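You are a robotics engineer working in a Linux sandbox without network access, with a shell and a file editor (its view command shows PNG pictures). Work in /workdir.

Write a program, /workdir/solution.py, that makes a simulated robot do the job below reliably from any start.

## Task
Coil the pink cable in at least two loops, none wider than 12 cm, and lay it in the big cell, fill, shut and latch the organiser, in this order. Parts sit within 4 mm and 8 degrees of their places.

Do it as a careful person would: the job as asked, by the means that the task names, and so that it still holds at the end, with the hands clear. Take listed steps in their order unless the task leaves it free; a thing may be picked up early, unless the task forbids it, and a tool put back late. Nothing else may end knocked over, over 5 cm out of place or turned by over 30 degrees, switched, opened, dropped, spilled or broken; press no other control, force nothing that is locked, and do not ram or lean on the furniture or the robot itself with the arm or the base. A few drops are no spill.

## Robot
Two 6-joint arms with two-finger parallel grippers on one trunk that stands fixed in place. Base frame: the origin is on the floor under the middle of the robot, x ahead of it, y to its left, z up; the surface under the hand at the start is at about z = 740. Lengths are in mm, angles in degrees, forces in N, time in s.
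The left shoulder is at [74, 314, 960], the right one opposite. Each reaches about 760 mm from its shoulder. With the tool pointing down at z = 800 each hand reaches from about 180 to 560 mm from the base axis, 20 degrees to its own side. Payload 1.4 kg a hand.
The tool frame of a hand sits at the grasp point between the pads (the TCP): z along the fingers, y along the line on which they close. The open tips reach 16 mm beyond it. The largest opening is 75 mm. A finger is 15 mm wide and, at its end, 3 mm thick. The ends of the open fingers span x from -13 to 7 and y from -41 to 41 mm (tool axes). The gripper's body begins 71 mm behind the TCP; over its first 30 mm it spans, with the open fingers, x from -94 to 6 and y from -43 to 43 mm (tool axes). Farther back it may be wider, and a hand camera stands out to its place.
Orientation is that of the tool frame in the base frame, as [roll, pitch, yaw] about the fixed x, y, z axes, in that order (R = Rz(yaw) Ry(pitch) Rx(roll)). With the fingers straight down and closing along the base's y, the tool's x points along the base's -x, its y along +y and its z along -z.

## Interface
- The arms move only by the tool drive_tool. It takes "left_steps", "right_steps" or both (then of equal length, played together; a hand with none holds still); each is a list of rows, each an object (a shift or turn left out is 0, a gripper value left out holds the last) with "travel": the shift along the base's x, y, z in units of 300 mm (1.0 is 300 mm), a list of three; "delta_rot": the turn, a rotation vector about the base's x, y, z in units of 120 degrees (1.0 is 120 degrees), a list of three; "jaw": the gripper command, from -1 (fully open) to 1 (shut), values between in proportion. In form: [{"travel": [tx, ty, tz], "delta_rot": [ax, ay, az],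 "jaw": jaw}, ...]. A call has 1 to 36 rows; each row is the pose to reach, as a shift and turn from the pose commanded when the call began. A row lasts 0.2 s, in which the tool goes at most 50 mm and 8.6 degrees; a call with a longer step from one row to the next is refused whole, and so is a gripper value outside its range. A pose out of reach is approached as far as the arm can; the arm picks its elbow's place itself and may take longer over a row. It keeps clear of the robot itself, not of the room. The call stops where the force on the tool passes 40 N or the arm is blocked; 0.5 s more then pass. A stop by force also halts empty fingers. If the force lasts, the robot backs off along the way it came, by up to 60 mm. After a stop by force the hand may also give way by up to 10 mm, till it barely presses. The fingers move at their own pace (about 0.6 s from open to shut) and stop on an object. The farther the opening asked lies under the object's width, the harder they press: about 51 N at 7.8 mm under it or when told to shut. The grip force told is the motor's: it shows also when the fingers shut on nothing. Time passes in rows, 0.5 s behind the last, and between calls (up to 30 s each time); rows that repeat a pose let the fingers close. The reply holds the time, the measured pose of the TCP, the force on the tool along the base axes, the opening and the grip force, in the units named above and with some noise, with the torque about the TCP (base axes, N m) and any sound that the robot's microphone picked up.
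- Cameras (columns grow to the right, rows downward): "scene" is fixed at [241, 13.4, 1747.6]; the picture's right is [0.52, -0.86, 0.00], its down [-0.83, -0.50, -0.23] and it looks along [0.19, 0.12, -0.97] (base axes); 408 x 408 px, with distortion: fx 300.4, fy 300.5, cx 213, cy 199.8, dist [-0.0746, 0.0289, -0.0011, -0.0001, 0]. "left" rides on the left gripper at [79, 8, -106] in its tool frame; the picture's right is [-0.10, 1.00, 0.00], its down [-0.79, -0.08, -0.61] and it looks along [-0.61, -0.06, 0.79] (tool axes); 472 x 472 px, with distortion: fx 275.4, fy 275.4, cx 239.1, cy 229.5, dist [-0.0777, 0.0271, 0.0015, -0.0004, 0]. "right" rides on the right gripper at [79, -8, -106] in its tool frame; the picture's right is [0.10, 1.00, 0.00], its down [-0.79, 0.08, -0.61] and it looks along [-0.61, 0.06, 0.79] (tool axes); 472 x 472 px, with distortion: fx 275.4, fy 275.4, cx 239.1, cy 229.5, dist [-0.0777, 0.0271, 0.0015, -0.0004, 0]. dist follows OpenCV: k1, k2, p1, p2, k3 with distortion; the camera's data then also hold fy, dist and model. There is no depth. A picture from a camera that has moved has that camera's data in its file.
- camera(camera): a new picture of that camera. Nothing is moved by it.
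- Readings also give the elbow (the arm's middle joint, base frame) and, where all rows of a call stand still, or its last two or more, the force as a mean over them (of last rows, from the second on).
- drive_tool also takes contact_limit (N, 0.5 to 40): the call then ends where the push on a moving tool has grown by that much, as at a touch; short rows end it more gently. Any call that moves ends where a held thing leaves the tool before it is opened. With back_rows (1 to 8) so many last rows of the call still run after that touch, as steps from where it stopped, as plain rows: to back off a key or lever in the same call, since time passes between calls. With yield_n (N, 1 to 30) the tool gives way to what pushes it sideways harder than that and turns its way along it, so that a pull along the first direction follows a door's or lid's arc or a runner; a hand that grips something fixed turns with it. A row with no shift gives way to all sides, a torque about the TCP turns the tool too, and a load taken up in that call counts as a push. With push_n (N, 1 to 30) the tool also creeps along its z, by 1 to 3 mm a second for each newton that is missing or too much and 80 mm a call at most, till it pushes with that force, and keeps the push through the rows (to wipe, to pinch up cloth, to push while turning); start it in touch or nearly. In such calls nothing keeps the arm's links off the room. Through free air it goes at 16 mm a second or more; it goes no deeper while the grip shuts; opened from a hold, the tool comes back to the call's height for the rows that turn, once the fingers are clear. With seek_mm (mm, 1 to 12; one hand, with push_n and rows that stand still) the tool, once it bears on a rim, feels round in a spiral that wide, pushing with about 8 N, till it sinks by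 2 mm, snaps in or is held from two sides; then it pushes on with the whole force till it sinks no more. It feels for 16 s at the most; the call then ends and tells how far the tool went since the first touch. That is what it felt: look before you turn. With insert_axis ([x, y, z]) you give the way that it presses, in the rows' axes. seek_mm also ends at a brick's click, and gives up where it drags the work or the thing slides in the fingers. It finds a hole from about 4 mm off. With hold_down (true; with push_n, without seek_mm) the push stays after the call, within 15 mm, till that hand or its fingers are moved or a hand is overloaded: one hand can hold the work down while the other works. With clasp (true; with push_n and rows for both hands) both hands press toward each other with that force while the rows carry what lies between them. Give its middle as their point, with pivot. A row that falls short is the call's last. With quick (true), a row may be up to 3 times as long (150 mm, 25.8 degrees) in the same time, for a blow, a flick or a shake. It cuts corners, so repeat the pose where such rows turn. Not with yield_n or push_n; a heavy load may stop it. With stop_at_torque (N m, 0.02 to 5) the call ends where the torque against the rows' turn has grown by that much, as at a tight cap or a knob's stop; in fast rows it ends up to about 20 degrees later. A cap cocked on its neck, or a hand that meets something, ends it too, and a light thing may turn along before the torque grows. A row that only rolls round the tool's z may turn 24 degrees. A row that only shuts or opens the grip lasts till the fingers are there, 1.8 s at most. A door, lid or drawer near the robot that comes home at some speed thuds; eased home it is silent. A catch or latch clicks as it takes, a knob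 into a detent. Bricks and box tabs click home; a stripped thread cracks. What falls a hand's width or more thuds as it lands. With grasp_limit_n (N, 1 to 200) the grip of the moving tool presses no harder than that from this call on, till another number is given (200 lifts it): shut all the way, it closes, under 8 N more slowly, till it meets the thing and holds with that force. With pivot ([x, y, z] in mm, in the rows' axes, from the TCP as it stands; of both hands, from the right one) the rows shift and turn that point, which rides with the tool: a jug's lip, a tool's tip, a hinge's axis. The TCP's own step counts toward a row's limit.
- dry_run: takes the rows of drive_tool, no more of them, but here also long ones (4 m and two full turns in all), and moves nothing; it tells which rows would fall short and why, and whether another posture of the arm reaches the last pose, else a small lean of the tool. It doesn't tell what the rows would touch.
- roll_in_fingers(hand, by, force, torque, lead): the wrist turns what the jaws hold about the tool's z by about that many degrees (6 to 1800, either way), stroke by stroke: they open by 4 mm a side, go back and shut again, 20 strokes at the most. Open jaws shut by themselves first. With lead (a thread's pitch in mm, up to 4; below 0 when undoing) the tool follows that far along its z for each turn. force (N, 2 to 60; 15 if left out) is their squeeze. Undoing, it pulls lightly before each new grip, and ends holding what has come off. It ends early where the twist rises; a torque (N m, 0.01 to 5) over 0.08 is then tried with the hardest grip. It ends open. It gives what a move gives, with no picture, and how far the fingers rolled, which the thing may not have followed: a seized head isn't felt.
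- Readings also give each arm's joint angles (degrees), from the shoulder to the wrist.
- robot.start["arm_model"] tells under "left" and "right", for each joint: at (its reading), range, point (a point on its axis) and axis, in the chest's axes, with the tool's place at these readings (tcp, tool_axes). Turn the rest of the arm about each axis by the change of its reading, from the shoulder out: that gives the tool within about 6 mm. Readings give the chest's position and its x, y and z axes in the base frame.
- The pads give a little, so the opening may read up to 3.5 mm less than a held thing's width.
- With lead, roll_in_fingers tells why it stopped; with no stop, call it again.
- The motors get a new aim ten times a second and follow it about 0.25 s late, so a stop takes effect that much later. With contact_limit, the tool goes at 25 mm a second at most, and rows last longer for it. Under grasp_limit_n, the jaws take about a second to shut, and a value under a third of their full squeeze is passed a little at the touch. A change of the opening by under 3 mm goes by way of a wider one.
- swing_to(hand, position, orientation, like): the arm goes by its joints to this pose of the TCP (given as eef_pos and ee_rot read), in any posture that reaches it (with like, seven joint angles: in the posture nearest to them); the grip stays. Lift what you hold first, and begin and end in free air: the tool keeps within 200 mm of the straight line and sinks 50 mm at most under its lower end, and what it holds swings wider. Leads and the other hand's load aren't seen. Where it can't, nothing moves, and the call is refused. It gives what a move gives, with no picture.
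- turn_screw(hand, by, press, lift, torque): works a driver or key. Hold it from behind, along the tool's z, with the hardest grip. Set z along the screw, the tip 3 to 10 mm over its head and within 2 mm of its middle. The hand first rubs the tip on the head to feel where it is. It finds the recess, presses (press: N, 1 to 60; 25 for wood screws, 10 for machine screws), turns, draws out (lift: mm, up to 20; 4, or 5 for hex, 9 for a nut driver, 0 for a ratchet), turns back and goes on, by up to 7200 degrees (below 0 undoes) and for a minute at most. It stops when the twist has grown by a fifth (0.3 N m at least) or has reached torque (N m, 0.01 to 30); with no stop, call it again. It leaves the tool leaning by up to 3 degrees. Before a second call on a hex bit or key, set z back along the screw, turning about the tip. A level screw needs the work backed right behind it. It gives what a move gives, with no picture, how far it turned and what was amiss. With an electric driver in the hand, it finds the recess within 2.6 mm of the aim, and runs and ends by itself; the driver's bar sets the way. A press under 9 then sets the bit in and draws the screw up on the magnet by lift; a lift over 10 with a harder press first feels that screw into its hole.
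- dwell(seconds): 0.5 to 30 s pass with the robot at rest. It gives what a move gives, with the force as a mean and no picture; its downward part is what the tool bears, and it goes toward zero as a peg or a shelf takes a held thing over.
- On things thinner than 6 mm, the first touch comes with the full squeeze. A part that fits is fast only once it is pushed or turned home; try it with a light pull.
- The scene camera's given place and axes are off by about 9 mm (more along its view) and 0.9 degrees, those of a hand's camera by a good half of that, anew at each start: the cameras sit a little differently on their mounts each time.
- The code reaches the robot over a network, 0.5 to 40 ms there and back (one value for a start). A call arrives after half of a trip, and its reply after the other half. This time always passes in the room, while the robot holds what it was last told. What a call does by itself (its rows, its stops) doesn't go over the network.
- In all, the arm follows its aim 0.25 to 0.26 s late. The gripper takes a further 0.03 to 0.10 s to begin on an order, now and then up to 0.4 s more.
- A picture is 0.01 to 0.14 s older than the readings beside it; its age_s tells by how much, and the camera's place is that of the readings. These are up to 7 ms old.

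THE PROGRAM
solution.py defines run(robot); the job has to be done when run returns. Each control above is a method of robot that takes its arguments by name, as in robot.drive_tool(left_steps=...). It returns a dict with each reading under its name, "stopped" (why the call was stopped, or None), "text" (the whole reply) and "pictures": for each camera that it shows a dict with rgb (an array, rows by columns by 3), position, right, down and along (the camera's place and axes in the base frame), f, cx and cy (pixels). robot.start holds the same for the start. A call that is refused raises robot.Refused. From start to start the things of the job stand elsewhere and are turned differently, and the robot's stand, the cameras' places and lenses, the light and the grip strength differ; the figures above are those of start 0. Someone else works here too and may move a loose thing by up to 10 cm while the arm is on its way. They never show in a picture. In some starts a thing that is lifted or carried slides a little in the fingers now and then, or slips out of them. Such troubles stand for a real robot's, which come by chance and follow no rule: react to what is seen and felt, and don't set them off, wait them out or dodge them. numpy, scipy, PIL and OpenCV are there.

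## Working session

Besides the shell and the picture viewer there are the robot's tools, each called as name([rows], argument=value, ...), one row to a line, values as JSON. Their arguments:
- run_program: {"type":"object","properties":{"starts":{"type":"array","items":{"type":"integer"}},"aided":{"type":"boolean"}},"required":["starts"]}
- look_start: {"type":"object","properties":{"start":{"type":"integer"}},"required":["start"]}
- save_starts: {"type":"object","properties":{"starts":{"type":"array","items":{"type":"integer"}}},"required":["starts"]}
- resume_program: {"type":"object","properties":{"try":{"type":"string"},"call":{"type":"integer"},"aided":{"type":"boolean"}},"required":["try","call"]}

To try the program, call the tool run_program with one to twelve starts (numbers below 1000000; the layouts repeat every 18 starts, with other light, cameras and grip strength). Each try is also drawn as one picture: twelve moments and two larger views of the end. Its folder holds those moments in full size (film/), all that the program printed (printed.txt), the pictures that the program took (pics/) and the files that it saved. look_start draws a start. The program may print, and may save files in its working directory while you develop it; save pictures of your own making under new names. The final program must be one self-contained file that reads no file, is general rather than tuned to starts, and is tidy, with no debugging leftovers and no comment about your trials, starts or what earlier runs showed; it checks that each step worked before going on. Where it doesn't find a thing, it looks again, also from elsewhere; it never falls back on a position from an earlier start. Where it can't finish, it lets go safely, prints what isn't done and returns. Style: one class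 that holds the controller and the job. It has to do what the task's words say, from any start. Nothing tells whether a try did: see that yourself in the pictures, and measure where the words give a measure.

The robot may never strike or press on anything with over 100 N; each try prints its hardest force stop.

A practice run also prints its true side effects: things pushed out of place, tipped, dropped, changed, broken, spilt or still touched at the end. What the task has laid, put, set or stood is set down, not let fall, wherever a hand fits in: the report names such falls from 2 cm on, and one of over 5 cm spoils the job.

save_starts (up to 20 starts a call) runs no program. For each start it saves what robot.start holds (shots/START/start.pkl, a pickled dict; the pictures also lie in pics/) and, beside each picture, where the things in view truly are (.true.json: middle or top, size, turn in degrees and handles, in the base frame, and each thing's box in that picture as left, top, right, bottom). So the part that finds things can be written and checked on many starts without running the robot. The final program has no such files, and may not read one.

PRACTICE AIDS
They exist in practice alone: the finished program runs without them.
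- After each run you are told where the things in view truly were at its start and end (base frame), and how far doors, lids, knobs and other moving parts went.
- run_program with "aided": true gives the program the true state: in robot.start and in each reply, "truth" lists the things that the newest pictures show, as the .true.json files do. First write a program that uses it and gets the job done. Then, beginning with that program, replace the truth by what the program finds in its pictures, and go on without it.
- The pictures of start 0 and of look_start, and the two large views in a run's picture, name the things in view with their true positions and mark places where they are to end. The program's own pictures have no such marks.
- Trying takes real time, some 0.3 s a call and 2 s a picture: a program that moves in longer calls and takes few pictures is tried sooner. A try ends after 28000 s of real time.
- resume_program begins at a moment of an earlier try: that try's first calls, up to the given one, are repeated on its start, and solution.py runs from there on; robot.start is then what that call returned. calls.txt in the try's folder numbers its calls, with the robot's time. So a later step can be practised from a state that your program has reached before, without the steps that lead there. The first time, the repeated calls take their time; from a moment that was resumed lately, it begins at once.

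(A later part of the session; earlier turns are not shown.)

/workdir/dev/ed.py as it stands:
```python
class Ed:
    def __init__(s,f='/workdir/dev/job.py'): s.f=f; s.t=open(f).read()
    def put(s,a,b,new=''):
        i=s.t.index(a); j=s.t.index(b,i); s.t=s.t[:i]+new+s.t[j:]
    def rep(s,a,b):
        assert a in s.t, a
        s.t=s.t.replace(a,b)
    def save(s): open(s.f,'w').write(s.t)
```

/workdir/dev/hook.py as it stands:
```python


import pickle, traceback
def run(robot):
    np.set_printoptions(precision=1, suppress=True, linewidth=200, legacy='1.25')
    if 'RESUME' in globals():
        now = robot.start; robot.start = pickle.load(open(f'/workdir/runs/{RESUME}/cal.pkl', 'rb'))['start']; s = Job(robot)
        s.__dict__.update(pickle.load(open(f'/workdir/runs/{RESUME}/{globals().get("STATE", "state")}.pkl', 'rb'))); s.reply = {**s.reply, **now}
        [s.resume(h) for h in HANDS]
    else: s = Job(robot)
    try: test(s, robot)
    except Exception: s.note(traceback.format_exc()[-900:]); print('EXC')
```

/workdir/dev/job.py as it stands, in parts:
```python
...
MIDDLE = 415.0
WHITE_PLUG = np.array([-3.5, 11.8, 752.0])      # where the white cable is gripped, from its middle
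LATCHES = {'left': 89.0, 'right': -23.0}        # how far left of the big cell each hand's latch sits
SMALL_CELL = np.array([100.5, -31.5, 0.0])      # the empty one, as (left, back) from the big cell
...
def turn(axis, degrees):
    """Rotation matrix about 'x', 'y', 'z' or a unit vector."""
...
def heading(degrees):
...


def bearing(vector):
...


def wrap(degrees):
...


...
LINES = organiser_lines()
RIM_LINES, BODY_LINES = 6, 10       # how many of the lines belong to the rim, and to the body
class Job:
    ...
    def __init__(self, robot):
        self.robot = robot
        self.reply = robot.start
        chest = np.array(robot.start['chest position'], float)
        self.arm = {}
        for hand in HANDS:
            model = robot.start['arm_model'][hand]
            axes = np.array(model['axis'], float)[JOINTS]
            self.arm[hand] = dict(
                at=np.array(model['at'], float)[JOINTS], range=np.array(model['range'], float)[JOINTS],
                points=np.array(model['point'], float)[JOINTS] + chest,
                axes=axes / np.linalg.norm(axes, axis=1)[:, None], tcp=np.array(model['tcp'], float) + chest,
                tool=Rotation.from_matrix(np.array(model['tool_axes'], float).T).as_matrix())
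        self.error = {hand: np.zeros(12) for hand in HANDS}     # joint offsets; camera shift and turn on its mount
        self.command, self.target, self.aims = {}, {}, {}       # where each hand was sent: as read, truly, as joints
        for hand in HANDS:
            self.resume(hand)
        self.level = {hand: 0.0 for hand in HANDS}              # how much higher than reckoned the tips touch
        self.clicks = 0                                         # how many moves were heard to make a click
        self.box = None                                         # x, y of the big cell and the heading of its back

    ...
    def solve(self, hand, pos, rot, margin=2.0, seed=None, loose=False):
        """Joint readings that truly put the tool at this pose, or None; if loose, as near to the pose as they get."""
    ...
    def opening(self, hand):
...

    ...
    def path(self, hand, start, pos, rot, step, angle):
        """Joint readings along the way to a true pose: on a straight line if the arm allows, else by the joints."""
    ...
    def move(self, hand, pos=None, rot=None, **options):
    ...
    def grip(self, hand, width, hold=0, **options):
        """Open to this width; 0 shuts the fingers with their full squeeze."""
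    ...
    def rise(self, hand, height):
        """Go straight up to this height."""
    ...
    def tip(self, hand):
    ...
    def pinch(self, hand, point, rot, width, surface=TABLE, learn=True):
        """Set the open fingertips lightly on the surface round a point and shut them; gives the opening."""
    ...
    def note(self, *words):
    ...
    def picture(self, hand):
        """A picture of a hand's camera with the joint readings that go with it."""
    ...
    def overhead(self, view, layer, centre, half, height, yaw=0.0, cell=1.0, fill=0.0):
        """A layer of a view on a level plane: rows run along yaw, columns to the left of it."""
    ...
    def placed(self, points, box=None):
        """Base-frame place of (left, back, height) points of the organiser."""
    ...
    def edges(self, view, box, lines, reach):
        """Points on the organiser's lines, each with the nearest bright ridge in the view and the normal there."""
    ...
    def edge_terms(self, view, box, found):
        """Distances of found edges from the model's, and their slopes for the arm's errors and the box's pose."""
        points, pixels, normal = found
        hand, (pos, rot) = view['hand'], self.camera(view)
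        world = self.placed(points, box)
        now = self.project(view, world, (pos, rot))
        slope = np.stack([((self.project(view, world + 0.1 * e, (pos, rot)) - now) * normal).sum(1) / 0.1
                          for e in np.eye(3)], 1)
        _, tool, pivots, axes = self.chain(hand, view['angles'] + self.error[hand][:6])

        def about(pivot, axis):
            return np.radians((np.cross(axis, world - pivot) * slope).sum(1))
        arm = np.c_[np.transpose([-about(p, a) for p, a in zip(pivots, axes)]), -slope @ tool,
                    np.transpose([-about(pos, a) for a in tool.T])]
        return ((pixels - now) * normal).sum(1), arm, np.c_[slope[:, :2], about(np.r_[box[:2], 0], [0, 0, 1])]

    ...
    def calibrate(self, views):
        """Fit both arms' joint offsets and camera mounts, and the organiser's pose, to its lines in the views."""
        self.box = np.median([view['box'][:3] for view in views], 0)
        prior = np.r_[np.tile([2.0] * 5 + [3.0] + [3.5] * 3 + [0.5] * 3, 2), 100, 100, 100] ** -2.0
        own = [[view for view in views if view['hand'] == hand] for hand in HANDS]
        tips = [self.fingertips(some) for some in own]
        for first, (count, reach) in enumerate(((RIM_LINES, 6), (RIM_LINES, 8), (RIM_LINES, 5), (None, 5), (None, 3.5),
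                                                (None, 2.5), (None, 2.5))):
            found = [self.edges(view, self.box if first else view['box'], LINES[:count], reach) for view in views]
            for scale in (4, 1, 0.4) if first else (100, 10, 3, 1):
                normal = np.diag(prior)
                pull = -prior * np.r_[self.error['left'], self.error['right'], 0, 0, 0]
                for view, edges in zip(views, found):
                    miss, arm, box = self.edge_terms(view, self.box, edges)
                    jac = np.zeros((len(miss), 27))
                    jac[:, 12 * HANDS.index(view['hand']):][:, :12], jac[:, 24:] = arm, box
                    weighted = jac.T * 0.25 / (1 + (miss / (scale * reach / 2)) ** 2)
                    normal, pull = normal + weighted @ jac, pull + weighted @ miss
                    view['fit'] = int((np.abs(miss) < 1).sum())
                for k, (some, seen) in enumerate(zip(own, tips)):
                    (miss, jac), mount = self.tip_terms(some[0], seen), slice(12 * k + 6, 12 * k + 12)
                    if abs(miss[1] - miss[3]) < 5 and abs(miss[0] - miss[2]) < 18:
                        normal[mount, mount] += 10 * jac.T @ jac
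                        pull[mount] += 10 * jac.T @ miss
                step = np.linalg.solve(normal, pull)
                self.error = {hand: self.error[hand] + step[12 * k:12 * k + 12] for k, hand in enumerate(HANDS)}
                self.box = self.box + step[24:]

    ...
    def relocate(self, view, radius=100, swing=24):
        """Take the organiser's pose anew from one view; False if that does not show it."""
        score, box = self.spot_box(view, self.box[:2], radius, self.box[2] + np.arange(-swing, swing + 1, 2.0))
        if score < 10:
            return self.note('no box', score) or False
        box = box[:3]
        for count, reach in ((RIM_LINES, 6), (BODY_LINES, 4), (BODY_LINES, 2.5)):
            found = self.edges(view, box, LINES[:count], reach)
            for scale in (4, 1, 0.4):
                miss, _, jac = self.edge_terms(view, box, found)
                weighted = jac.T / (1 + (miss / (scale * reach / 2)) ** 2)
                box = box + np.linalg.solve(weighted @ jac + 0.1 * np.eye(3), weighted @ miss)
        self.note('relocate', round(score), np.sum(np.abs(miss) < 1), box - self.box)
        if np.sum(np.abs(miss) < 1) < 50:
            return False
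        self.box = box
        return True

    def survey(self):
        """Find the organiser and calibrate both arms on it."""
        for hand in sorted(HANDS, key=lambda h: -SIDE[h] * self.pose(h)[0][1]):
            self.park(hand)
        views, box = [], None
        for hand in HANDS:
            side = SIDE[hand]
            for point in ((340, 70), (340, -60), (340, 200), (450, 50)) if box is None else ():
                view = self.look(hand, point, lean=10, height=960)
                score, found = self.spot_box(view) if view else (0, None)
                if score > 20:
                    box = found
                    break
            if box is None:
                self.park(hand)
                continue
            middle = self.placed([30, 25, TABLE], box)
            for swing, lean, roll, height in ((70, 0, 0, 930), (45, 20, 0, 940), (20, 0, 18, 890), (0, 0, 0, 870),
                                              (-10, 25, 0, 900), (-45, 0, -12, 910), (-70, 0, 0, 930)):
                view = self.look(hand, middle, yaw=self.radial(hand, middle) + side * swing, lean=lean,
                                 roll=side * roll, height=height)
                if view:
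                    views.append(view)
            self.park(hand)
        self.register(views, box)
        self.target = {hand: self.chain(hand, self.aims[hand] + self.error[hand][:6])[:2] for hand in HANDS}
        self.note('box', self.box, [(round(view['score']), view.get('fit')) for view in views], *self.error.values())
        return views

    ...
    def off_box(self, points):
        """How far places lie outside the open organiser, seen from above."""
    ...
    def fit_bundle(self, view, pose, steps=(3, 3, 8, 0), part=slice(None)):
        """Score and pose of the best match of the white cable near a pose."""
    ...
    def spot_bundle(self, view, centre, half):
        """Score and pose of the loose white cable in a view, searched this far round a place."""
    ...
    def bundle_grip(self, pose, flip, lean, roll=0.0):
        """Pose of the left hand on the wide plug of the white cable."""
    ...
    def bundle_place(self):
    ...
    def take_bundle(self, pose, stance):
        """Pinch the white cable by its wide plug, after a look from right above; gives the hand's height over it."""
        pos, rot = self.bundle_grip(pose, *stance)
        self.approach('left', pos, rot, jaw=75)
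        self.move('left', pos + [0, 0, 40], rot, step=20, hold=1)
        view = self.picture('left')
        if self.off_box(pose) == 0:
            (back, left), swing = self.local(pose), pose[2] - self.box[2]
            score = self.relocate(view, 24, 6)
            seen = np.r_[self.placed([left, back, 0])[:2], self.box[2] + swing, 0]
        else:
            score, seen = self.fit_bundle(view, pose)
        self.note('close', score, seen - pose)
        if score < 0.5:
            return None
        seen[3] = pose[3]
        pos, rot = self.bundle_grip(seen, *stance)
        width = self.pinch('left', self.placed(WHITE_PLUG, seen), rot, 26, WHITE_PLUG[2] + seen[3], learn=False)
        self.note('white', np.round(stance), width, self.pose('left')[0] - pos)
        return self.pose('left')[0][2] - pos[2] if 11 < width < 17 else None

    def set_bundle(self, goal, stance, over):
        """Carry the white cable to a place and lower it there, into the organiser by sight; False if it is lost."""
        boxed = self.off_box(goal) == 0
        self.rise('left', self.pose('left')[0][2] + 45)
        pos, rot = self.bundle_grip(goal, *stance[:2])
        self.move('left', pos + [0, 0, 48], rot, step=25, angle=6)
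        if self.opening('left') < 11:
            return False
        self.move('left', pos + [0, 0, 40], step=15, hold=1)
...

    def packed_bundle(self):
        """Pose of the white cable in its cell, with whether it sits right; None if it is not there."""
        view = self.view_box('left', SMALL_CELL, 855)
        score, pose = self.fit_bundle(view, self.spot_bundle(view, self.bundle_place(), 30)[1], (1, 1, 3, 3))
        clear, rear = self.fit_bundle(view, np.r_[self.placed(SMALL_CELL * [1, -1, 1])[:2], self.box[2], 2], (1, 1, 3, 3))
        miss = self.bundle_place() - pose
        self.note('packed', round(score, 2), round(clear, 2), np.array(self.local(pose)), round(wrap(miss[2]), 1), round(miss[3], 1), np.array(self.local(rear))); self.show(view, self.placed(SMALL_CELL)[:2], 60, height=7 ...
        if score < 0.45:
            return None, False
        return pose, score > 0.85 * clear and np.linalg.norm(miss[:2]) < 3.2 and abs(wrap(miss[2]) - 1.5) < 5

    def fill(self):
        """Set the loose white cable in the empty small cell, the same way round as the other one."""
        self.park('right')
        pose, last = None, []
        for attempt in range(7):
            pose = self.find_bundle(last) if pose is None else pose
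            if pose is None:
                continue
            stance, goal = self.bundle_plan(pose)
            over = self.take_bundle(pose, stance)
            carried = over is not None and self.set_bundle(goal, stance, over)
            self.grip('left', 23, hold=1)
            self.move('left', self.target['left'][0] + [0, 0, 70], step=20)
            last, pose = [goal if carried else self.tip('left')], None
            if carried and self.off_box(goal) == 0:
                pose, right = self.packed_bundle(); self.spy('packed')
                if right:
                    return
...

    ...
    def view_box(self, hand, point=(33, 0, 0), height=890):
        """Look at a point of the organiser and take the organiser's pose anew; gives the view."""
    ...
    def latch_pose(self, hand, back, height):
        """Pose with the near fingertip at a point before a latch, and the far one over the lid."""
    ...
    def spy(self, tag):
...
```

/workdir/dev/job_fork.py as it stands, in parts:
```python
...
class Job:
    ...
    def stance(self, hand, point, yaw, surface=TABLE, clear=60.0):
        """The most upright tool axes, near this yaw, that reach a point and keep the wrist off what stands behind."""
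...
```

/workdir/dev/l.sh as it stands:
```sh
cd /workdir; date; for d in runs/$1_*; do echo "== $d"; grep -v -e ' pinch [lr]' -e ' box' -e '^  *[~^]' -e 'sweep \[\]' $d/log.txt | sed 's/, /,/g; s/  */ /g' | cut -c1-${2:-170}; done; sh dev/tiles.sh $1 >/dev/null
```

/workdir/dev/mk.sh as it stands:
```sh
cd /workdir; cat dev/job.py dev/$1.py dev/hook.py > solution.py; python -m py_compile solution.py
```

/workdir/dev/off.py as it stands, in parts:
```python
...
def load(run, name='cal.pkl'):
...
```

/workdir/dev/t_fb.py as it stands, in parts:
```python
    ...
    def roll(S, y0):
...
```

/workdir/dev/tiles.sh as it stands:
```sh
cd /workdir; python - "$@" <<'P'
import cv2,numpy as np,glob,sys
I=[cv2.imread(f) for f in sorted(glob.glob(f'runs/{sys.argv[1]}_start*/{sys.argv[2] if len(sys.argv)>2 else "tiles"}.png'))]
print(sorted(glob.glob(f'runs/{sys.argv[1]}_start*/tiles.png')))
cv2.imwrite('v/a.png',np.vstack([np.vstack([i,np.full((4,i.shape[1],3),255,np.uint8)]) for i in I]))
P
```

View /workdir/v/a.png

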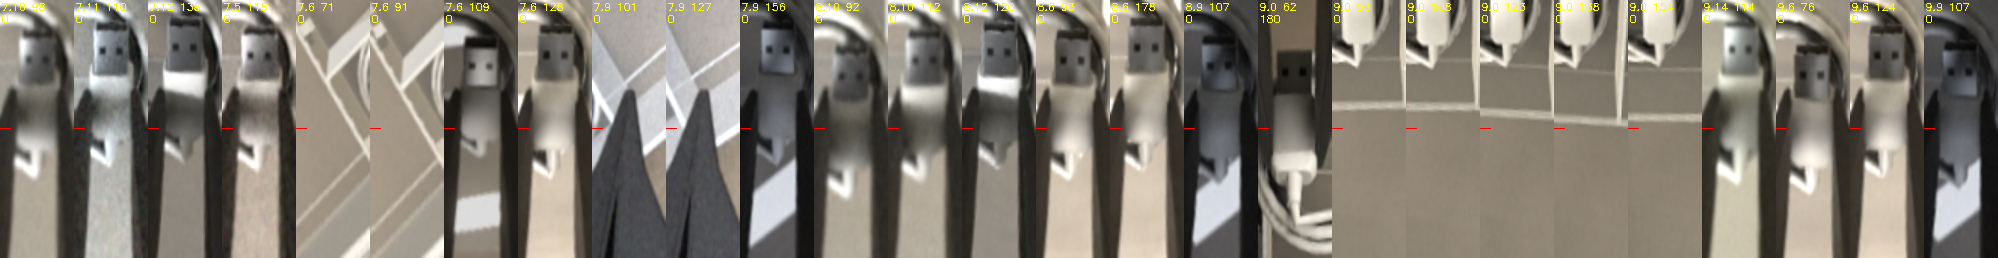

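```bash
cd /workdir && cat > /tmp/e.py <<'EOF'
import sys; sys.path.insert(0,'dev')
from ed import Ed
e=Ed()
e.rep("arm, np.c_[slope[:, :2], about(np.r_[box[:2], 0], [0, 0, 1])]","arm, np.c_[slope[:, :2], about(np.r_[box[:2], 0], [0, 0, 1]), slope[:, 2]]")
e.rep("jac[:, 24:] = arm, box\n","jac[:, 24:] = arm, box[:, :3]\n")
e.put("        box = box[:3]\n        for count, reach in ((RIM_LINES, 6), (BODY","    def survey(",'''        for count, reach in ((RIM_LINES, 6), (BODY_LINES, 4), (BODY_LINES, 2.5), (BODY_LINES, 2.5)):
            found = self.edges(view, box, LINES[:count], reach)
            for scale in (4, 1, 0.4):
                miss, _, jac = self.edge_terms(view, box, found)
                weighted = jac.T / (1 + (miss / (scale * reach / 2)) ** 2)
                box = box + np.linalg.solve(weighted @ jac + 0.2 * np.eye(4), weighted @ miss - [0, 0, 0, 0.2 * box[3]])
        self.note('relocate', round(score), np.sum(np.abs(miss) < 1), box[:3] - self.box, round(box[3], 1))
        if np.sum(np.abs(miss) < 1) < 50:
            return False
        self.box, self.lift = box[:3], box[3]
        return True

''')
e.rep("        self.box = None    ","        self.lift = 0.0                                         # how much higher than it is the organiser last looked\n        self.box = None    ")
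e.rep("WHITE_PLUG = np.array([-3.5, 11.8, 752.0])      # where the white cable is gripped, from its middle\n","WHITE_PLUG = np.array([-3.5, 11.3, 752.0])      # where the white cable is gripped, from its middle\nHOLES = np.array([14.5, 11.5, 758.0])           # between the two holes in that plug's shell\n")
e.put("    def set_bundle(","    def packed_bundle(",'''    def held_miss(self, stance, over):
        """Shift and turn that bring the held white cable over its cell, from the holes in its plug and the cell's rim."""
        view = self.picture('left')
        self.relocate(view, 24, 6)
        pos, rot = self.pose('left')
        pose = np.r_[0, 0, bearing(rot[:2, 1]) + stance[0], -over]
        pose += np.insert(pos - self.bundle_grip(np.r_[pose[:3], 0], *stance[:2])[0], 2, 0)
        holes = self.placed(HOLES, pose)
        top = self.overhead(view, view['bright'], holes, (12, 14), holes[2], pose[2], 0.5)
        dark = ndi.gaussian_filter(ndi.grey_closing(top, 7) - top, 1.5)
        pair = np.minimum(dark[:-11], dark[11:])[11:-11, 8:-8]
        back, left = (np.array(np.unravel_index(pair.argmax(), pair.shape)) - (np.array(pair.shape) - 1) / 2) / 2
        self.note('holes', round(pair.max(), 2), left, back)
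        if pair.max() > 0.06:
            pose[:2] = self.placed([left, back, 0], pose)[:2]
        miss = self.bundle_place() - pose
        return miss[:2], wrap(miss[2])

    def set_bundle(self, goal, stance, over):
        """Carry the white cable to a place and lower it there, into the organiser by sight; False if it is lost."""
        def shift(miss, swing, height):
            now, (sent, rot) = self.pose('left')[0], self.target['left']
            self.move('left', sent + [*miss, pos[2] + over + height - now[2]], turn('z', swing) @ rot, step=6, hold=1)
            return self.pose('left')[0] - [*(now[:2] + miss), pos[2] + over + height]

        self.rise('left', self.pose('left')[0][2] + 45)
        pos, rot = self.bundle_grip(goal, *stance[:2])
        self.move('left', pos + [0, 0, 48], rot, step=25, angle=6)
        if self.opening('left') < 11:
            return False
        self.move('left', pos + [0, 0, 40], step=15, hold=1)
        if self.off_box(goal) > 0:
            shift([0, 0], 0, -3)
            return self.opening('left') > 11
        for aside in (0, 3, -3):
            miss, swing = self.held_miss(stance, over)
            rest = shift(miss + aside * heading(self.box[2]), swing, 33)
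            rest = shift(-rest[:2], 0, 26)
            rest = shift(-rest[:2], 0, 8)
            self.note('down', aside, miss, round(swing, 1), rest)
            if rest[2] < 12 or aside < 0 or self.opening('left') < 11:
                break
            self.move('left', self.target['left'][0] + [0, 0, 38], step=15, hold=1)
        for height in (2, -2) if rest[2] < 12 else ():
            miss, swing = self.held_miss(stance, over)
            self.note('centre', miss, round(swing, 1), shift(np.clip(miss, -4, 4), np.clip(swing, -4, 4), height))
        return self.opening('left') > 11

''')
e.rep("self.pinch('left', self.placed(WHITE_PLUG, seen), rot, 26,","self.pinch('left', self.placed(WHITE_PLUG, seen), rot, 24,")
e.put("        score, pose = self.fit_bundle(view, self.spot_bundle(view, self.bundle_place(), 30)","        miss = self.bundle_place() - pose\n        self.note('packed'",'''        lift = [0, 0, 0, 2 + self.lift]
        score, pose = self.fit_bundle(view, self.spot_bundle(view, self.bundle_place(), 30)[1] + lift, (1, 1, 3, 0))
        clear, rear = self.fit_bundle(view, np.r_[self.placed(SMALL_CELL * [1, -1, 1])[:2], self.box[2], 0] + lift, (1, 1, 3, 0))
        pose[3] = 2.0
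''')
e.put("            last, pose = [goal if carried","                if right:",'''            last, boxed, pose = [goal if carried else self.tip('left')], self.off_box(goal if carried else pose) == 0, None
            if boxed:
                pose, right = self.packed_bundle(); self.spy('packed')
''')
e.save()
EOF
python /tmp/e.py && sh dev/mk.sh t_w; python - <<'EOF'
import pickle,numpy as np
from scipy import ndimage as ndi
for run,a,flip,im in pickle.load(open('/workdir/v/held.pkl','rb')):
    top=np.log(ndi.gaussian_filter(im,.7)+25)[0:57].T
    dark = ndi.gaussian_filter(ndi.grey_closing(top, 7) - top, 1.5)
    pair = np.minimum(dark[:-11], dark[11:])[11:-11, 8:-8]
    b,l=np.unravel_index(pair.argmax(), pair.shape); print(run[2]+run[9:],round(pair.max(),2),(l+8)*2,(b-7.5)/2,end=' | ')
EOF
```

```text
710 0.28 32 1.25 | 711 0.25 50 0.25 | 712 0.33 22 0.75 | 75 0.28 30 1.75 | 76 0.08 82 3.25 | 76 0.1 90 3.75 | 76 0.42 42 -2.25 | 76 0.27 54 0.25 | 79 0.03 78 0.25 | 79 0.02 92 -3.75 | 79 0.29 50 0.25 | 810 0.26 26 -3.75 | 810 0.24 32 1.75 | 812 0.38 28 -0.75 | 86 0.27 34 1.75 | 86 0.29 46 0.25 | 89 0.24 22 -3.75 | 90 0.34 72 -0.25 | 90 0.09 52 -1.75 | 90 0.09 52 -1.25 | 90 0.07 58 -3.25 | 90 0.12 20 3.75 | 90 0.04 62 -2.75 | 914 0.22 24 -0.75 | 96 0.31 28 -3.75 | 96 0.27 54 -0.25 | 99 0.3 46 0.75 | 
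```

run_program(starts=[6,0,9,1], aided=true)

```text
start 6: the program ran to its end; ended at 194 s after 149 calls; force stops 0; side effects: none; picture: runs/060_start6/film.png
truly, at the start (base frame, mm): pink cable middle [392.0, -352.0, 742.0]; big cell top [322.0, -91.0, 742.0], turned -100.0 degrees; guest cable organiser middle [327.0, -58.0, 753.0], turned -100.0 degrees; strapped white cable middle [371.0, 2.0, 752.0], turned -100.0 degrees; strapped white cable middle [527.0, 115.0, 750.0], turned 58.0 degrees; organiser lid middle [457.0, -82.0, 751.0], turned to 188.4 degrees (shut 0.0, open 200.0); wide pink plug middle [545.0, -359.0, 744.0], turned -122.0 degrees; small pink plug middle [513.0, -410.0, 743.0], turned -122.0 degrees
truly, at the end (base frame, mm): pink cable middle [392.0, -352.0, 742.0]; big cell top [330.0, -102.0, 742.0], turned -107.0 degrees; guest cable organiser middle [338.0, -70.0, 753.0], turned -107.0 degrees; strapped white cable middle [388.0, -12.0, 752.0], turned -106.0 degrees; strapped white cable middle [328.0, 2.0, 752.0], turned -105.0 degrees; small pink plug middle [513.0, -410.0, 743.0], turned -122.0 degrees; wide pink plug middle [545.0, -359.0, 744.0], turned -122.0 degrees; right organiser latch middle [261.0, -105.0, 764.0], turned to 0.0 degrees (shut 0.0, open 110.0); organiser lid middle [340.0, -71.0, 773.0], turned to -0.0 degrees (shut 0.0, open 200.0)
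truly, parts that move: organiser lid turns from 0 (shut) to 200 (open) degrees: 188.4 at the start, -0 to 188.4 on the way, -0 at the end; left organiser latch turns from 0 (shut) to 110 (open) degrees: 88 at the start, -0 to 88 on the way, 0 at the end; right organiser latch turns from 0 (shut) to 110 (open) degrees: 88 at the start, -0 to 88 on the way, 0 at the end

start 0: the program ran to its end; ended at 193 s after 152 calls; force stops 0; side effects: none; picture: runs/060_start0/film.png
truly, at the start (base frame, mm): pink cable middle [443.0, -170.0, 742.0]; big cell top [400.0, 96.0, 742.0], turned -81.0 degrees; guest cable organiser middle [393.0, 128.0, 753.0], turned -81.0 degrees; strapped white cable middle [416.0, 199.0, 752.0], turned -81.0 degrees; strapped white cable middle [454.0, 375.0, 750.0], turned -124.0 degrees; organiser lid middle [524.0, 148.0, 751.0], turned to 188.4 degrees (shut 0.0, open 200.0); wide pink plug middle [600.0, -125.0, 744.0], turned -85.0 degrees
truly, at the end (base frame, mm): pink cable middle [443.0, -170.0, 742.0]; big cell top [409.0, 102.0, 742.0], turned -81.0 degrees; guest cable organiser middle [403.0, 135.0, 753.0], turned -81.0 degrees; strapped white cable middle [423.0, 209.0, 752.0], turned -80.0 degrees; strapped white cable middle [361.0, 195.0, 752.0], turned -83.0 degrees; left organiser latch middle [331.0, 181.0, 764.0], turned to 0.0 degrees (shut 0.0, open 110.0); organiser lid middle [404.0, 135.0, 773.0], turned to -0.0 degrees (shut 0.0, open 200.0); right organiser latch middle [348.0, 70.0, 764.0], turned to 0.0 degrees (shut 0.0, open 110.0)
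truly, parts that move: organiser lid turns from 0 (shut) to 200 (open) degrees: 188.4 at the start, -0 to 188.4 on the way, -0 at the end; right organiser latch turns from 0 (shut) to 110 (open) degrees: 88 at the start, -0 to 88 on the way, 0 at the end; left organiser latch turns from 0 (shut) to 110 (open) degrees: 88 at the start, -0 to 88 on the way, 0 at the end

start 9: the program ran to its end; ended at 218 s after 155 calls; force stops 0; side effects: none; picture: runs/060_start9/film.png
truly, at the start (base frame, mm): pink cable middle [311.0, -261.0, 742.0]; big cell top [240.0, 100.0, 742.0], turned -124.0 degrees; guest cable organiser middle [258.0, 129.0, 753.0], turned -124.0 degrees; strapped white cable middle [323.0, 165.0, 752.0], turned -124.0 degrees; strapped white cable middle [355.0, 325.0, 750.0], turned 33.0 degrees; right organiser latch middle [396.0, -33.0, 743.0], turned to 88.0 degrees (shut 0.0, open 110.0); organiser lid middle [367.0, 55.0, 751.0], turned to 188.4 degrees (shut 0.0, open 200.0); wide pink plug middle [451.0, -177.0, 744.0], turned -70.0 degrees
truly, at the end (base frame, mm): pink cable middle [311.0, -261.0, 742.0]; big cell top [289.0, 98.0, 742.0], turned -128.0 degrees; guest cable organiser middle [308.0, 125.0, 753.0], turned -128.0 degrees; strapped white cable middle [375.0, 160.0, 752.0], turned -127.0 degrees; strapped white cable middle [324.0, 198.0, 752.0], turned -127.0 degrees; left organiser latch middle [292.0, 209.0, 764.0], turned to 0.0 degrees (shut 0.0, open 110.0); small pink plug middle [472.0, -234.0, 743.0], turned -70.0 degrees; organiser lid middle [309.0, 124.0, 773.0], turned to -0.0 degrees (shut 0.0, open 200.0); right organiser latch middle [223.0, 120.0, 764.0], turned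 to 0.0 degrees (shut 0.0, open 110.0); wide pink plug middle [451.0, -177.0, 744.0], turned -70.0 degrees
truly, parts that move: right organiser latch turns from 0 (shut) to 110 (open) degrees: 88 at the start, -0 to 88 on the way, 0 at the end; organiser lid turns from 0 (shut) to 200 (open) degrees: 188.4 at the start, -0 to 189.8 on the way, -0 at the end; left organiser latch turns from 0 (shut) to 110 (open) degrees: 88 at the start, -0 to 88 on the way, 0 at the end

start 1: the program ran to its end; ended at 170 s after 129 calls; force stops 0; side effects: none; picture: runs/060_start1/film.png
truly, at the start (base frame, mm): pink cable middle [320.0, -256.0, 742.0]; big cell top [299.0, 6.0, 742.0], turned -104.0 degrees; guest cable organiser middle [305.0, 39.0, 753.0], turned -104.0 degrees; strapped white cable middle [353.0, 96.0, 752.0], turned -104.0 degrees; strapped white cable middle [335.0, 234.0, 750.0], turned -178.0 degrees; organiser lid middle [433.0, 7.0, 751.0], turned to 188.4 degrees (shut 0.0, open 200.0); wide pink plug middle [483.0, -261.0, 744.0], turned -102.0 degrees; small pink plug middle [470.0, -319.0, 743.0], turned -102.0 degrees; leaflet middle [631.0, -44.0, 873.0], turned -94.0 degrees
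truly, at the end (base frame, mm): pink cable middle [320.0, -256.0, 742.0]; big cell top [305.0, 5.0, 742.0], turned -105.0 degrees; guest cable organiser middle [312.0, 38.0, 753.0], turned -105.0 degrees; strapped white cable middle [361.0, 95.0, 752.0], turned -105.0 degrees; strapped white cable middle [299.0, 112.0, 752.0], turned -106.0 degrees; small pink plug middle [470.0, -319.0, 743.0], turned -102.0 degrees; wide pink plug middle [483.0, -261.0, 744.0], turned -102.0 degrees; left organiser latch middle [265.0, 109.0, 764.0], turned to 0.0 degrees (shut 0.0, open 110.0); organiser lid middle [314.0, 37.0, 773.0], turned to -0.0 degrees (shut 0.0, open 200.0)
truly, parts that move: organiser lid turns from 0 (shut) to 200 (open) degrees: 188.4 at the start, -0 to 188.4 on the way, -0 at the end; right organiser latch turns from 0 (shut) to 110 (open) degrees: 88 at the start, -0 to 88 on the way, 0 at the end; left organiser latch turns from 0 (shut) to 110 (open) degrees: 88 at the start, -0 to 88 on the way, 0 at the end
```

```bash
cd /workdir && sh dev/l.sh 060 130 | grep -v -e 'spy [tlrhodp][^a]' -e 'spy [tlrh]' -e ' lid ' -e pressed
```

```text
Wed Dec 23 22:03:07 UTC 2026
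== runs/060_start0
47.0 room 0 0
51.1 bundle 0.76 [440. 383. 326. 0.]
54.5 close 0.7427012603071023 [-1.1 -0.8 1. 0. ]
59.6 white [180 0 0] 13.9 [2.1 0.2 0.9]
63.9 relocate 20 157 [-2.7 0.1 -0.3] -1.3
63.9 holes 0.31 -4.5 0.25
68.0 down 0 [-6.4 4.6] 0.0 [-0.1 0.7 -0.7]
68.0 relocate 20 150 [0.5 2. 0.2] -1.3
68.0 holes 0.32 -5.0 0.25
69.0 centre [0. 1.7] -0.0 [-0.2 0.8 -0.9]
69.0 relocate 18 149 [-0.3 -0.1 -0. ] -1.3
69.0 holes 0.32 -4.5 -0.25
70.1 centre [ 0.5 -1.3] -0.2 [-0.8 0.4 1.9]
76.3 relocate 32 252 [ 0.5 -1.9 0.1] -0.6
76.3 packed 0.77 0.7 [-34.2 103.5] 0.2 0.0 [ 31.2 100.9]
76.3 spy packed [392. 128. 753. -81.] 188.4 [-31.5 103.2 0. 1. ] [33.8 99.9 0. 0. ]
80.2 relocate 31 238 [0. 0.9 0.2] -0.9
80.2 close True [-0.3 0.8 0.2 -2. ]
85.4 white [0 8 0] 13.9 [ 2.7 -0.3 0.1]
88.0 relocate 24 202 [-8.6 4.2 0.1] -0.9
88.0 holes 0.37 6.5 -0.25
92.1 down 0 [-9.3 -2.2] 0.2 [ 0.3 -0.3 15.5]
93.5 relocate 23 180 [-0.4 -0.2 -0.1] -0.2
93.5 holes 0.33 6.5 2.75
97.6 down 3 [ 4.3 -3.5] 0.1 [ 3.5 -1.7 15.3]
98.9 relocate 23 86 [1.4 3.3 0.2] 3.6
98.9 holes 0.32 6.0 -0.75
103.1 down -3 [9. 0.7] -0.1 [ 5.1 -2.5 15.3]
107.9 relocate 32 257 [ 1.7 -0.9 0. ] -0.8
107.9 packed 0.77 0.69 [-32.3 98.1] 2.3 0.0 [ 31.7 100.7]
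107.9 spy packed [386. 133. 753. -81.] 188.4 [-30.3 97.9 0. -1. ] [33.8 99.9 0. 0. ]
110.4 relocate 35 267 [ 0.4 -2.9 -0.2] -0.6
112.7 room 0 0
126.2 relocate 27 258 [-1.1 0.6 0.5] 0.3
153.5 relocate 34 273 [ 4.6 -1.3 -2. ] -0.1
154.8 relocate 32 243 [0. 0.5 0.2] 0.9
163.2 spy (64,7) [403. 132. 753. -83.] -0.0 -0.0 [-32.3 98.8 0. -1. ] [ 31.8 104. 0. 1. ]
173.0 relocate 30 244 [7.6 3.1 0.4] 0.6
181.8 spy (64,7) [402. 135. 753. -81.] 0.0 -0.0 -0.0 [-31.1 99.1 0. -2. ] [ 32.3 103.2 0. 1. ]
190.7 relocate 33 246 [5.5 0.1 0.9] 0.4
== runs/060_start1
56.7 room 0 0
60.6 bundle 0.78 [326.1 242.7 271.5 0. ]
63.0 close 0.7760270806871236 [-1.3 -0.6 0.5 0. ]
68.2 white [180 0 0] 14.1 [ 1.6 0.2 -0.2]
73.3 relocate 21 161 [-1.6 -0.3 -0.3] -2.5
73.3 holes 0.29 -3.0 1.25
77.0 down 0 [-2.8 2.5] -0.2 [ 0.4 -0.7 0.4]
77.0 relocate 22 78 [ 1.3 -1.1 -0. ] 1.3
77.0 holes 0.29 -3.0 1.25
78.3 centre [ 0.9 -0.4] -0.4 [-0.3 0.6 -0.6]
78.3 relocate 21 150 [0.2 2.1 0.2] -2.5
78.3 holes 0.28 -2.5 1.75
79.3 centre [-0.5 1.1] 0.1 [ 0.7 -0.9 2.7]
85.6 relocate 29 256 [-2.3 -0.7 -0. ] -1.6
85.6 packed 0.76 0.62 [-33.9 102.4] 2.0 0.0 [ 31.2 101.1]
85.6 spy packed [ 305. 39. 753. -104.] 188.4 [-32.5 101.6 0. 0. ] [ 32.8 100.3 0. 0. ]
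88.1 relocate 36 273 [ 1. -0.4 0.1] -0.5
90.9 room 0 0
104.1 relocate 29 267 [-2.2 1.8 0.5] -0.2
131.7 relocate 35 279 [ 0.9 -1.1 -2.4] 0.5
133.1 relocate 33 255 [0.4 0.8 0.2] 0.7
141.7 spy (64,7) [ 311. 37. 753. -106.] -0.0 -0.0 [-31. 101.5 0. 0. ] [ 33.3 102.2 0. 1. ]
151.5 relocate 29 206 [ 5.5 -0.7 -0. ] 1.0
159.1 spy (64,7) [ 311. 38. 753. -106.] 0.0 -0.0 -0.0 [-31.9 101.2 0. 0. ] [ 32.1 102.9 0. 1. ]
167.8 relocate 34 251 [ 1.9 -1.6 0.2] 0.7
== runs/060_start6
54.2 room 0 0
58.8 bundle 0.51 [516.2 111.4 142.5 0. ]
62.8 close 0.7764596845847342 [-0.8 -1.1 2.6 0. ]
69.0 white [0 8 0] 13.8 [ 2.2 -1.1 -1.9]
77.4 relocate 22 102 [-0.7 2.1 -0.2] 3.5
77.4 holes 0.35 9.5 -3.75
81.5 down 0 [ 0.4 -9.7] -0.7 [ 0.1 -1.2 18.8]
82.8 relocate 26 162 [-1.9 -2.7 0.3] -0.3
82.8 holes 0.3 8.5 -3.75
87.0 down 3 [-0.1 -5.3] 0.4 [ 1.2 -2.9 18.6]
88.3 relocate 25 173 [ 0.6 0.9 -0. ] -0.0
88.3 holes 0.36 9.5 -3.75
92.0 down -3 [ 2.7 -6.1] 0.6 [ 1.4 -3.2 19. ]
96.6 relocate 29 260 [ 1.2 1.8 -0. ] -0.7
96.6 packed 0.46 0.58 [-20.9 75.5] -66.8 0.0 [ 31.1 100.9]
96.6 spy packed [ 327. -58. 753. -100.] 188.4 [-26.7 92.7 13. 0. ] [ 33.9 100.3 0. 0. ]
99.5 relocate 29 244 [ 0.8 -0.5 0.1] -0.5
99.5 close True [ 0.7 -0.5 0.1 -2. ]
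104.8 white [0 8 0] 0.0 [ 4.1 0.8 10.2]
108.8 relocate 30 253 [-0.9 -4.1 -0.6] -0.5
108.8 packed 0.73 0.57 [-30.1 100.1] -0.1 0.0 [ 31.3 101.4]
108.8 spy packed [ 329. -61. 753. -101.] 188.4 [-28.1 99.3 0. 2. ] [ 32.7 100.9 0. 0. ]
111.1 relocate 34 265 [ 1.9 -1.4 0.2] 1.1
114.2 room 0 0
127.3 relocate 30 268 [-2.1 0. -0.6] -0.1
154.1 relocate 32 275 [-0.8 -3.5 -5.2] 1.2
155.7 relocate 31 251 [-0.5 -0.5 -0. ] 1.4
163.9 spy (64,7) [ 335. -69. 753. -108.] -0.0 -0.0 [-31.1 100. 0. 2. ] [ 30.9 103.4 0. 2. ]
173.2 relocate 29 224 [ 6.4 -1.5 -1.1] -0.7
181.0 spy (64,7) [ 338. -69. 753. -107.] 0.0 -0.0 -0.0 [-30.6 99.3 0. 2. ] [ 32.1 102.8 0. 1. ]
190.3 relocate 31 244 [ 2.9 -2.2 0.8] 1.4
== runs/060_start9
70.9 room 48 0
85.0 relocate 34 294 [-0.5 0.3 -0.2] -1.3
87.3 room 0 0
90.6 bundle 0.76 [344. 329.9 123. 0. ]
93.3 close 0.742335556122862 [-1.7 -0.2 -1. 0. ]
99.3 white [0 8 0] 13.9 [ 1.6 0.5 -2.5]
107.4 relocate 23 147 [0.8 1.2 0.3] -1.9
107.4 holes 0.26 9.5 -0.25
111.4 down 0 [-4.5 -6.7] -0.4 [ 1.2 -0.2 15. ]
112.7 relocate 23 105 [ 0.1 0.3 -0.3] 0.1
112.7 holes 0.27 3.0 -0.25
116.8 down 3 [9.5 2.2] 0.1 [ 4.5 -2. 15.7]
118.1 relocate 22 89 [ 1.7 1.7 -0.1] 1.1
118.1 holes 0.27 3.5 0.25
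122.2 down -3 [ 4.7 -0.6] 0.0 [-0.2 0.4 -0.7]
122.2 relocate 20 114 [-0.3 -0.8 0.6] -2.2
122.2 holes 0.28 3.5 0.25
123.2 centre [ 1.3 -2.6] 0.8 [-1.3 1.5 -1. ]
123.2 relocate 18 89 [-0. -0.7 -0.1] -2.2
123.2 holes 0.28 3.5 0.25
124.1 centre [ 1.5 -2.2] 0.3 [-1.1 1.6 2.8]
130.3 relocate 27 248 [-2.2 0. -0.2] -3.5
130.3 packed 0.78 0.7 [-34. 101.5] 0.9 0.0 [ 31.7 100.6]
130.3 spy packed [ 310. 129. 753. -124.] 188.4 [-31.4 101.5 0. 0. ] [33.8 99.6 0. 0. ]
132.7 relocate 35 282 [-0.4 -1.2 -0.2] -1.2
134.9 room 0 0
148.9 short: 14 ['row 12 (row 12: the arm would meet the other arm; short by 14.0 mm and 2.0 degrees)']
150.4 relocate 32 261 [-8.5 4.8 -0.3] 0.1
177.2 relocate 33 264 [-0.1 -3.8 -2.8] 0.3
178.4 relocate 34 279 [-0.3 -1. -0.1] -0.6
187.7 spy (64,7) [ 309. 125. 753. -129.] -0.0 -0.0 [-31.3 100.7 0. 1. ] [ 32.1 101.8 0. 2. ]
198.6 relocate 28 224 [ 4.1 -0.3 -0.4] 0.6
206.3 spy (64,7) [ 308. 126. 753. -128.] 0.0 -0.0 -0.0 [-31.7 100. 0. 1. ] [ 31.9 101.4 0. 1. ]
215.1 relocate 33 269 [ 1.6 -2.4 0.2] -0.7
```

```bash
cd /workdir && python - <<'EOF'
import pickle,numpy as np
from scipy import ndimage as ndi
for run,a,flip,im in pickle.load(open('/workdir/v/held.pkl','rb')):
    top=np.log(ndi.gaussian_filter(im,.7)+25)[0:97].T
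    t=ndi.gaussian_filter(top,1.2)
    pair=np.min([np.roll(t,k,ax) for k,ax in ((6,0),(-6,0),(5,1),(-5,1))],0)-t
    pair=np.minimum(np.minimum(np.roll(t,-6,0),np.minimum(np.roll(t,5,1),np.roll(t,-5,1)))[:-12]-t[:-12], np.minimum(np.roll(t,6,0),np.minimum(np.roll(t,5,1),np.roll(t,-5,1)))[12:]-t[12:])[11:-11,8:-8]
    b,l=np.unravel_index(pair.argmax(), pair.shape); print(run[2]+run[9:],round(pair.max(),2),(l+8)*2,(b-7)/2,end=' | ')
EOF
grep -n -e '^1[12][0-9] ' runs/060_start0/calls.txt | sed -n 5,22p | tr '\n' ';'
cat > dev/t_r.py <<'EOF'

RESUME='060_start0'
def test(s, robot):
    s.views=[]; s.box=np.array([393.,101,7]); hand='left'
    s.view_box(hand); s.spy('a')
    s.move(hand, *s.latch_pose(hand, -73, 830), jaw=72)
    s.move(hand, *s.latch_pose(hand, -73, 787), step=15)
    lag = np.clip(s.pose(hand)[0] - s.target[hand][0], -8, 8)
    for z in (775, 768, 760, 755, 749):
        s.move(hand, s.latch_pose(hand, -72, z)[0] - lag, step=5, hold=1); s.note(z, s.clicks, s.pose(hand)[0] - s.latch_pose(hand, -72, 758)[0], s.reply[hand+'_ft_force']); s.spy(z)
    for w in (68, 64):
        s.grip(hand, w, hold=3, grasp_limit_n=7); s.note(w, s.opening(hand), s.clicks, s.pose(hand)[0] - s.latch_pose(hand, -72, 758)[0]); s.spy(w)
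EOF
sh dev/mk.sh t_r
```

```text
710 0.06 110 1.5 | 711 0.19 50 0.0 | 712 0.27 46 0.0 | 75 0.12 54 0.5 | 76 0.03 38 -3.5 | 76 0.01 46 -3.5 | 76 0.24 66 0.0 | 76 0.27 54 0.5 | 79 0.02 168 1.5 | 79 0.01 174 2.0 | 79 0.15 148 1.5 | 810 0.12 76 0.0 | 810 0.04 128 1.0 | 812 0.27 52 0.0 | 86 0.2 60 0.0 | 86 0.3 46 0.0 | 89 0.09 64 -0.5 | 90 0.38 72 0.0 | 90 0.06 50 -2.0 | 90 0.05 52 -2.0 | 90 0.07 54 -2.0 | 90 0.02 56 -3.5 | 90 0.04 54 -0.5 | 914 0.06 48 1.0 | 96 0.17 74 0.0 | 96 0.19 54 -0.5 | 99 0.16 70 -0.5 | 114:114 143.9 s drive_tool;115:115 145.6 s drive_tool;116:116 145.7 s camera;117:117 147.2 s drive_tool;118:118 147.2 s camera;119:119 150.0 s drive_tool;120:120 151.2 s drive_tool;121:121 153.5 s drive_tool;122:122 153.5 s camera;123:123 153.9 s camera;124:124 154.8 s drive_tool;125:125 154.9 s camera;126:126 157.0 s drive_tool;127:127 158.2 s drive_tool;128:128 160.3 s drive_tool;129:129 160.4 s camera;
```

```bash
cd /workdir && python - <<'EOF'
import pickle,numpy as np,cv2
from scipy import ndimage as ndi
H=pickle.load(open('/workdir/v/held.pkl','rb'))
true=[60,46,48,56,0,0,65,51,0,0,48,75,56,51,61,47,68,71,0,0,0,0,0,48,75,55,72]
for sp,hw,hl in ((2.7,4.5,3),(2.7,4,2.5),(2.5,4,3),(2.7,4,3.5)):
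    y,x=np.mgrid[-hw:hw+.1:.5,-hl:hl+.1:.5]; T=np.float32(-np.exp(-((np.abs(y)-sp)**2+x**2)/2.5))
    o=[]
    for (run,a,flip,im),t in zip(H,true):
        top=np.float32(np.log(ndi.gaussian_filter(im,.7)+25)[0:65].T)[8:-8]
        m=cv2.matchTemplate(top,T,cv2.TM_CCOEFF_NORMED); b,l=np.unravel_index(m.argmax(),m.shape)
        o.append(f'{m.max():.2f}/{int((l+hl*2)*2-t) if t else "-"}')
    print(sp,hw,hl,*o)
EOF
```

```text
2.7 4.5 3 0.45/-28 0.56/4 0.71/-2 0.64/54 0.42/- 0.44/- 0.55/-23 0.71/3 0.29/- 0.25/- 0.54/2 0.49/19 0.39/-22 0.72/1 0.60/-3 0.86/-1 0.51/-4 0.85/-1 0.65/- 0.63/- 0.61/- 0.43/- 0.66/- 0.49/20 0.49/-27 0.72/-1 0.57/-2
2.7 4 2.5 0.60/48 0.64/4 0.77/-2 0.72/54 0.53/- 0.56/- 0.65/-1 0.75/3 0.48/- 0.32/- 0.60/2 0.57/1 0.44/4 0.79/1 0.65/-1 0.86/-1 0.58/-4 0.87/1 0.73/- 0.71/- 0.69/- 0.56/- 0.74/- 0.58/0 0.55/-1 0.73/-1 0.62/-2
2.5 4 3 0.57/48 0.61/4 0.71/-2 0.69/54 0.44/- 0.47/- 0.59/-23 0.68/3 0.33/- 0.30/- 0.58/2 0.55/19 0.44/-24 0.74/1 0.58/-27 0.81/-1 0.54/-4 0.81/-1 0.67/- 0.66/- 0.64/- 0.47/- 0.69/- 0.55/20 0.50/-27 0.70/-1 0.59/-2
2.7 4 3.5 0.66/48 0.64/62 0.73/-2 0.72/54 0.47/- 0.49/- 0.58/1 0.73/3 0.29/- 0.31/- 0.54/2 0.52/19 0.41/4 0.75/1 0.59/-3 0.86/-1 0.52/24 0.86/-1 0.71/- 0.69/- 0.68/- 0.53/- 0.71/- 0.59/56 0.49/-1 0.72/-1 0.56/-2
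```

resume_program(try="060_start0", call=122, aided=true)

```text
start 0: the program ran to its end; ended at 167 s after 19 calls; force stops 0; side effects: guest box lid is still touched; guest box latch left is still touched; picture: runs/061_start0/film.png
truly, at the start (base frame, mm): pink cable middle [443.0, -170.0, 742.0]; big cell top [400.0, 96.0, 742.0], turned -81.0 degrees; guest cable organiser middle [393.0, 128.0, 753.0], turned -81.0 degrees; strapped white cable middle [416.0, 199.0, 752.0], turned -81.0 degrees; strapped white cable middle [454.0, 375.0, 750.0], turned -124.0 degrees; organiser lid middle [524.0, 148.0, 751.0], turned to 188.4 degrees (shut 0.0, open 200.0); wide pink plug middle [600.0, -125.0, 744.0], turned -85.0 degrees
truly, at the end (base frame, mm): pink cable middle [443.0, -170.0, 742.0]; big cell top [406.0, 100.0, 742.0], turned -84.0 degrees; guest cable organiser middle [401.0, 133.0, 753.0], turned -84.0 degrees; strapped white cable middle [427.0, 206.0, 752.0], turned -83.0 degrees; strapped white cable middle [363.0, 195.0, 752.0], turned -85.0 degrees; left organiser latch middle [331.0, 182.0, 764.0], turned to -0.0 degrees (shut 0.0, open 110.0); organiser lid middle [403.0, 133.0, 773.0], turned to -0.0 degrees (shut 0.0, open 200.0); right organiser latch middle [335.0, 70.0, 770.0], turned to 88.0 degrees (shut 0.0, open 110.0); wide pink plug middle [600.0, -125.0, 744.0], turned -85.0 degrees; leaflet middle [792.0, 131.0, 873.0], turned -85.0 degrees; small pink plug middle [605.0, -185.0, 743.0], turned -85.0 degrees
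truly, parts that move: organiser lid turns from 0 (shut) to 200 (open) degrees: 188.4 at the start, -0 to 188.4 on the way, -0 at the end; left organiser latch turns from 0 (shut) to 110 (open) degrees: 88 at the start, -0 to 88 on the way, -0 at the end; right organiser latch turns from 0 (shut) to 110 (open) degrees: 88 at the start, 88 to 88 on the way, 88 at the end
```

```bash
cd /workdir && sh dev/l.sh 061 150
```

```text
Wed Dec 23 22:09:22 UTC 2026
== runs/061_start0
154.7 relocate 32 205 [-5.5 4. 2.2] 1.2
154.7 spy a [390. 132. 753. -83.] -0.0 [-31.3 98.7 0. -1. ] [ 32.8 103.9 0. 2. ]
159.5 775 0 [ 2.1 -1.5 16.3] [-0.4,-1.1,0.7]
159.5 spy 775 [390. 132. 753. -83.] -0.0 [-31.3 98.7 0. -1. ] [ 32.8 103.9 0. 2. ]
160.7 768 1 [ 1.9 -1.8 11.2] [-0.7,0.4,1.4]
160.7 spy 768 [390. 132. 753. -83.] 16.0 -0.0 [-31.3 98.7 0. -1. ] [ 32.8 103.9 0. 2. ]
161.9 760 1 [ 0.6 -1.2 1.7] [-0.8,-0.2,1.2]
161.9 spy 760 [391. 132. 753. -83.] 15.9 -0.0 [-31.3 98.7 0. -1. ] [ 33.8 103.8 0. 1. ]
163.1 755 1 [ 0.6 -0.8 -1.2] [-1.2,0.7,2.4]
163.1 spy 755 [392. 132. 753. -83.] 15.8 -0.0 [-31.2 99.7 0. -1. ] [ 33.8 103.8 0. 1. ]
164.2 749 1 [ 6.7 -0.6 -3.1] [-2.1,0.6,5.6]
164.2 spy 749 [398. 133. 753. -84.] 15.7 -0.0 [-31.4 98. 0. -1. ] [ 33.5 103.3 0. 2. ]
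165.8 68 67.9 2 [ 9.1 -0.4 -3.1]
165.8 spy 68 [399. 133. 753. -84.] -0.0 -0.0 [-31.4 98. 0. -1. ] [ 32.5 103.4 0. 2. ]
167.2 64 64.4 2 [10. -0.6 -2.9]
167.2 spy 64 [401. 133. 753. -84.] -0.0 -0.0 [-31.3 99. 0. -1. ] [ 33.5 103.3 0. 1. ]Traceback (most recent call last):
  File "<stdin>", line 4, in <module>
    return _nx.concatenate(arrs, 0, dtype=dtype, casting=casting)
           ~~~~~~~~~~~~~~~^^^^^^^^^^^^^^^^^^^^^^^^^^^^^^^^^^^^^^^
ValueError: need at least one array to concatenate
```

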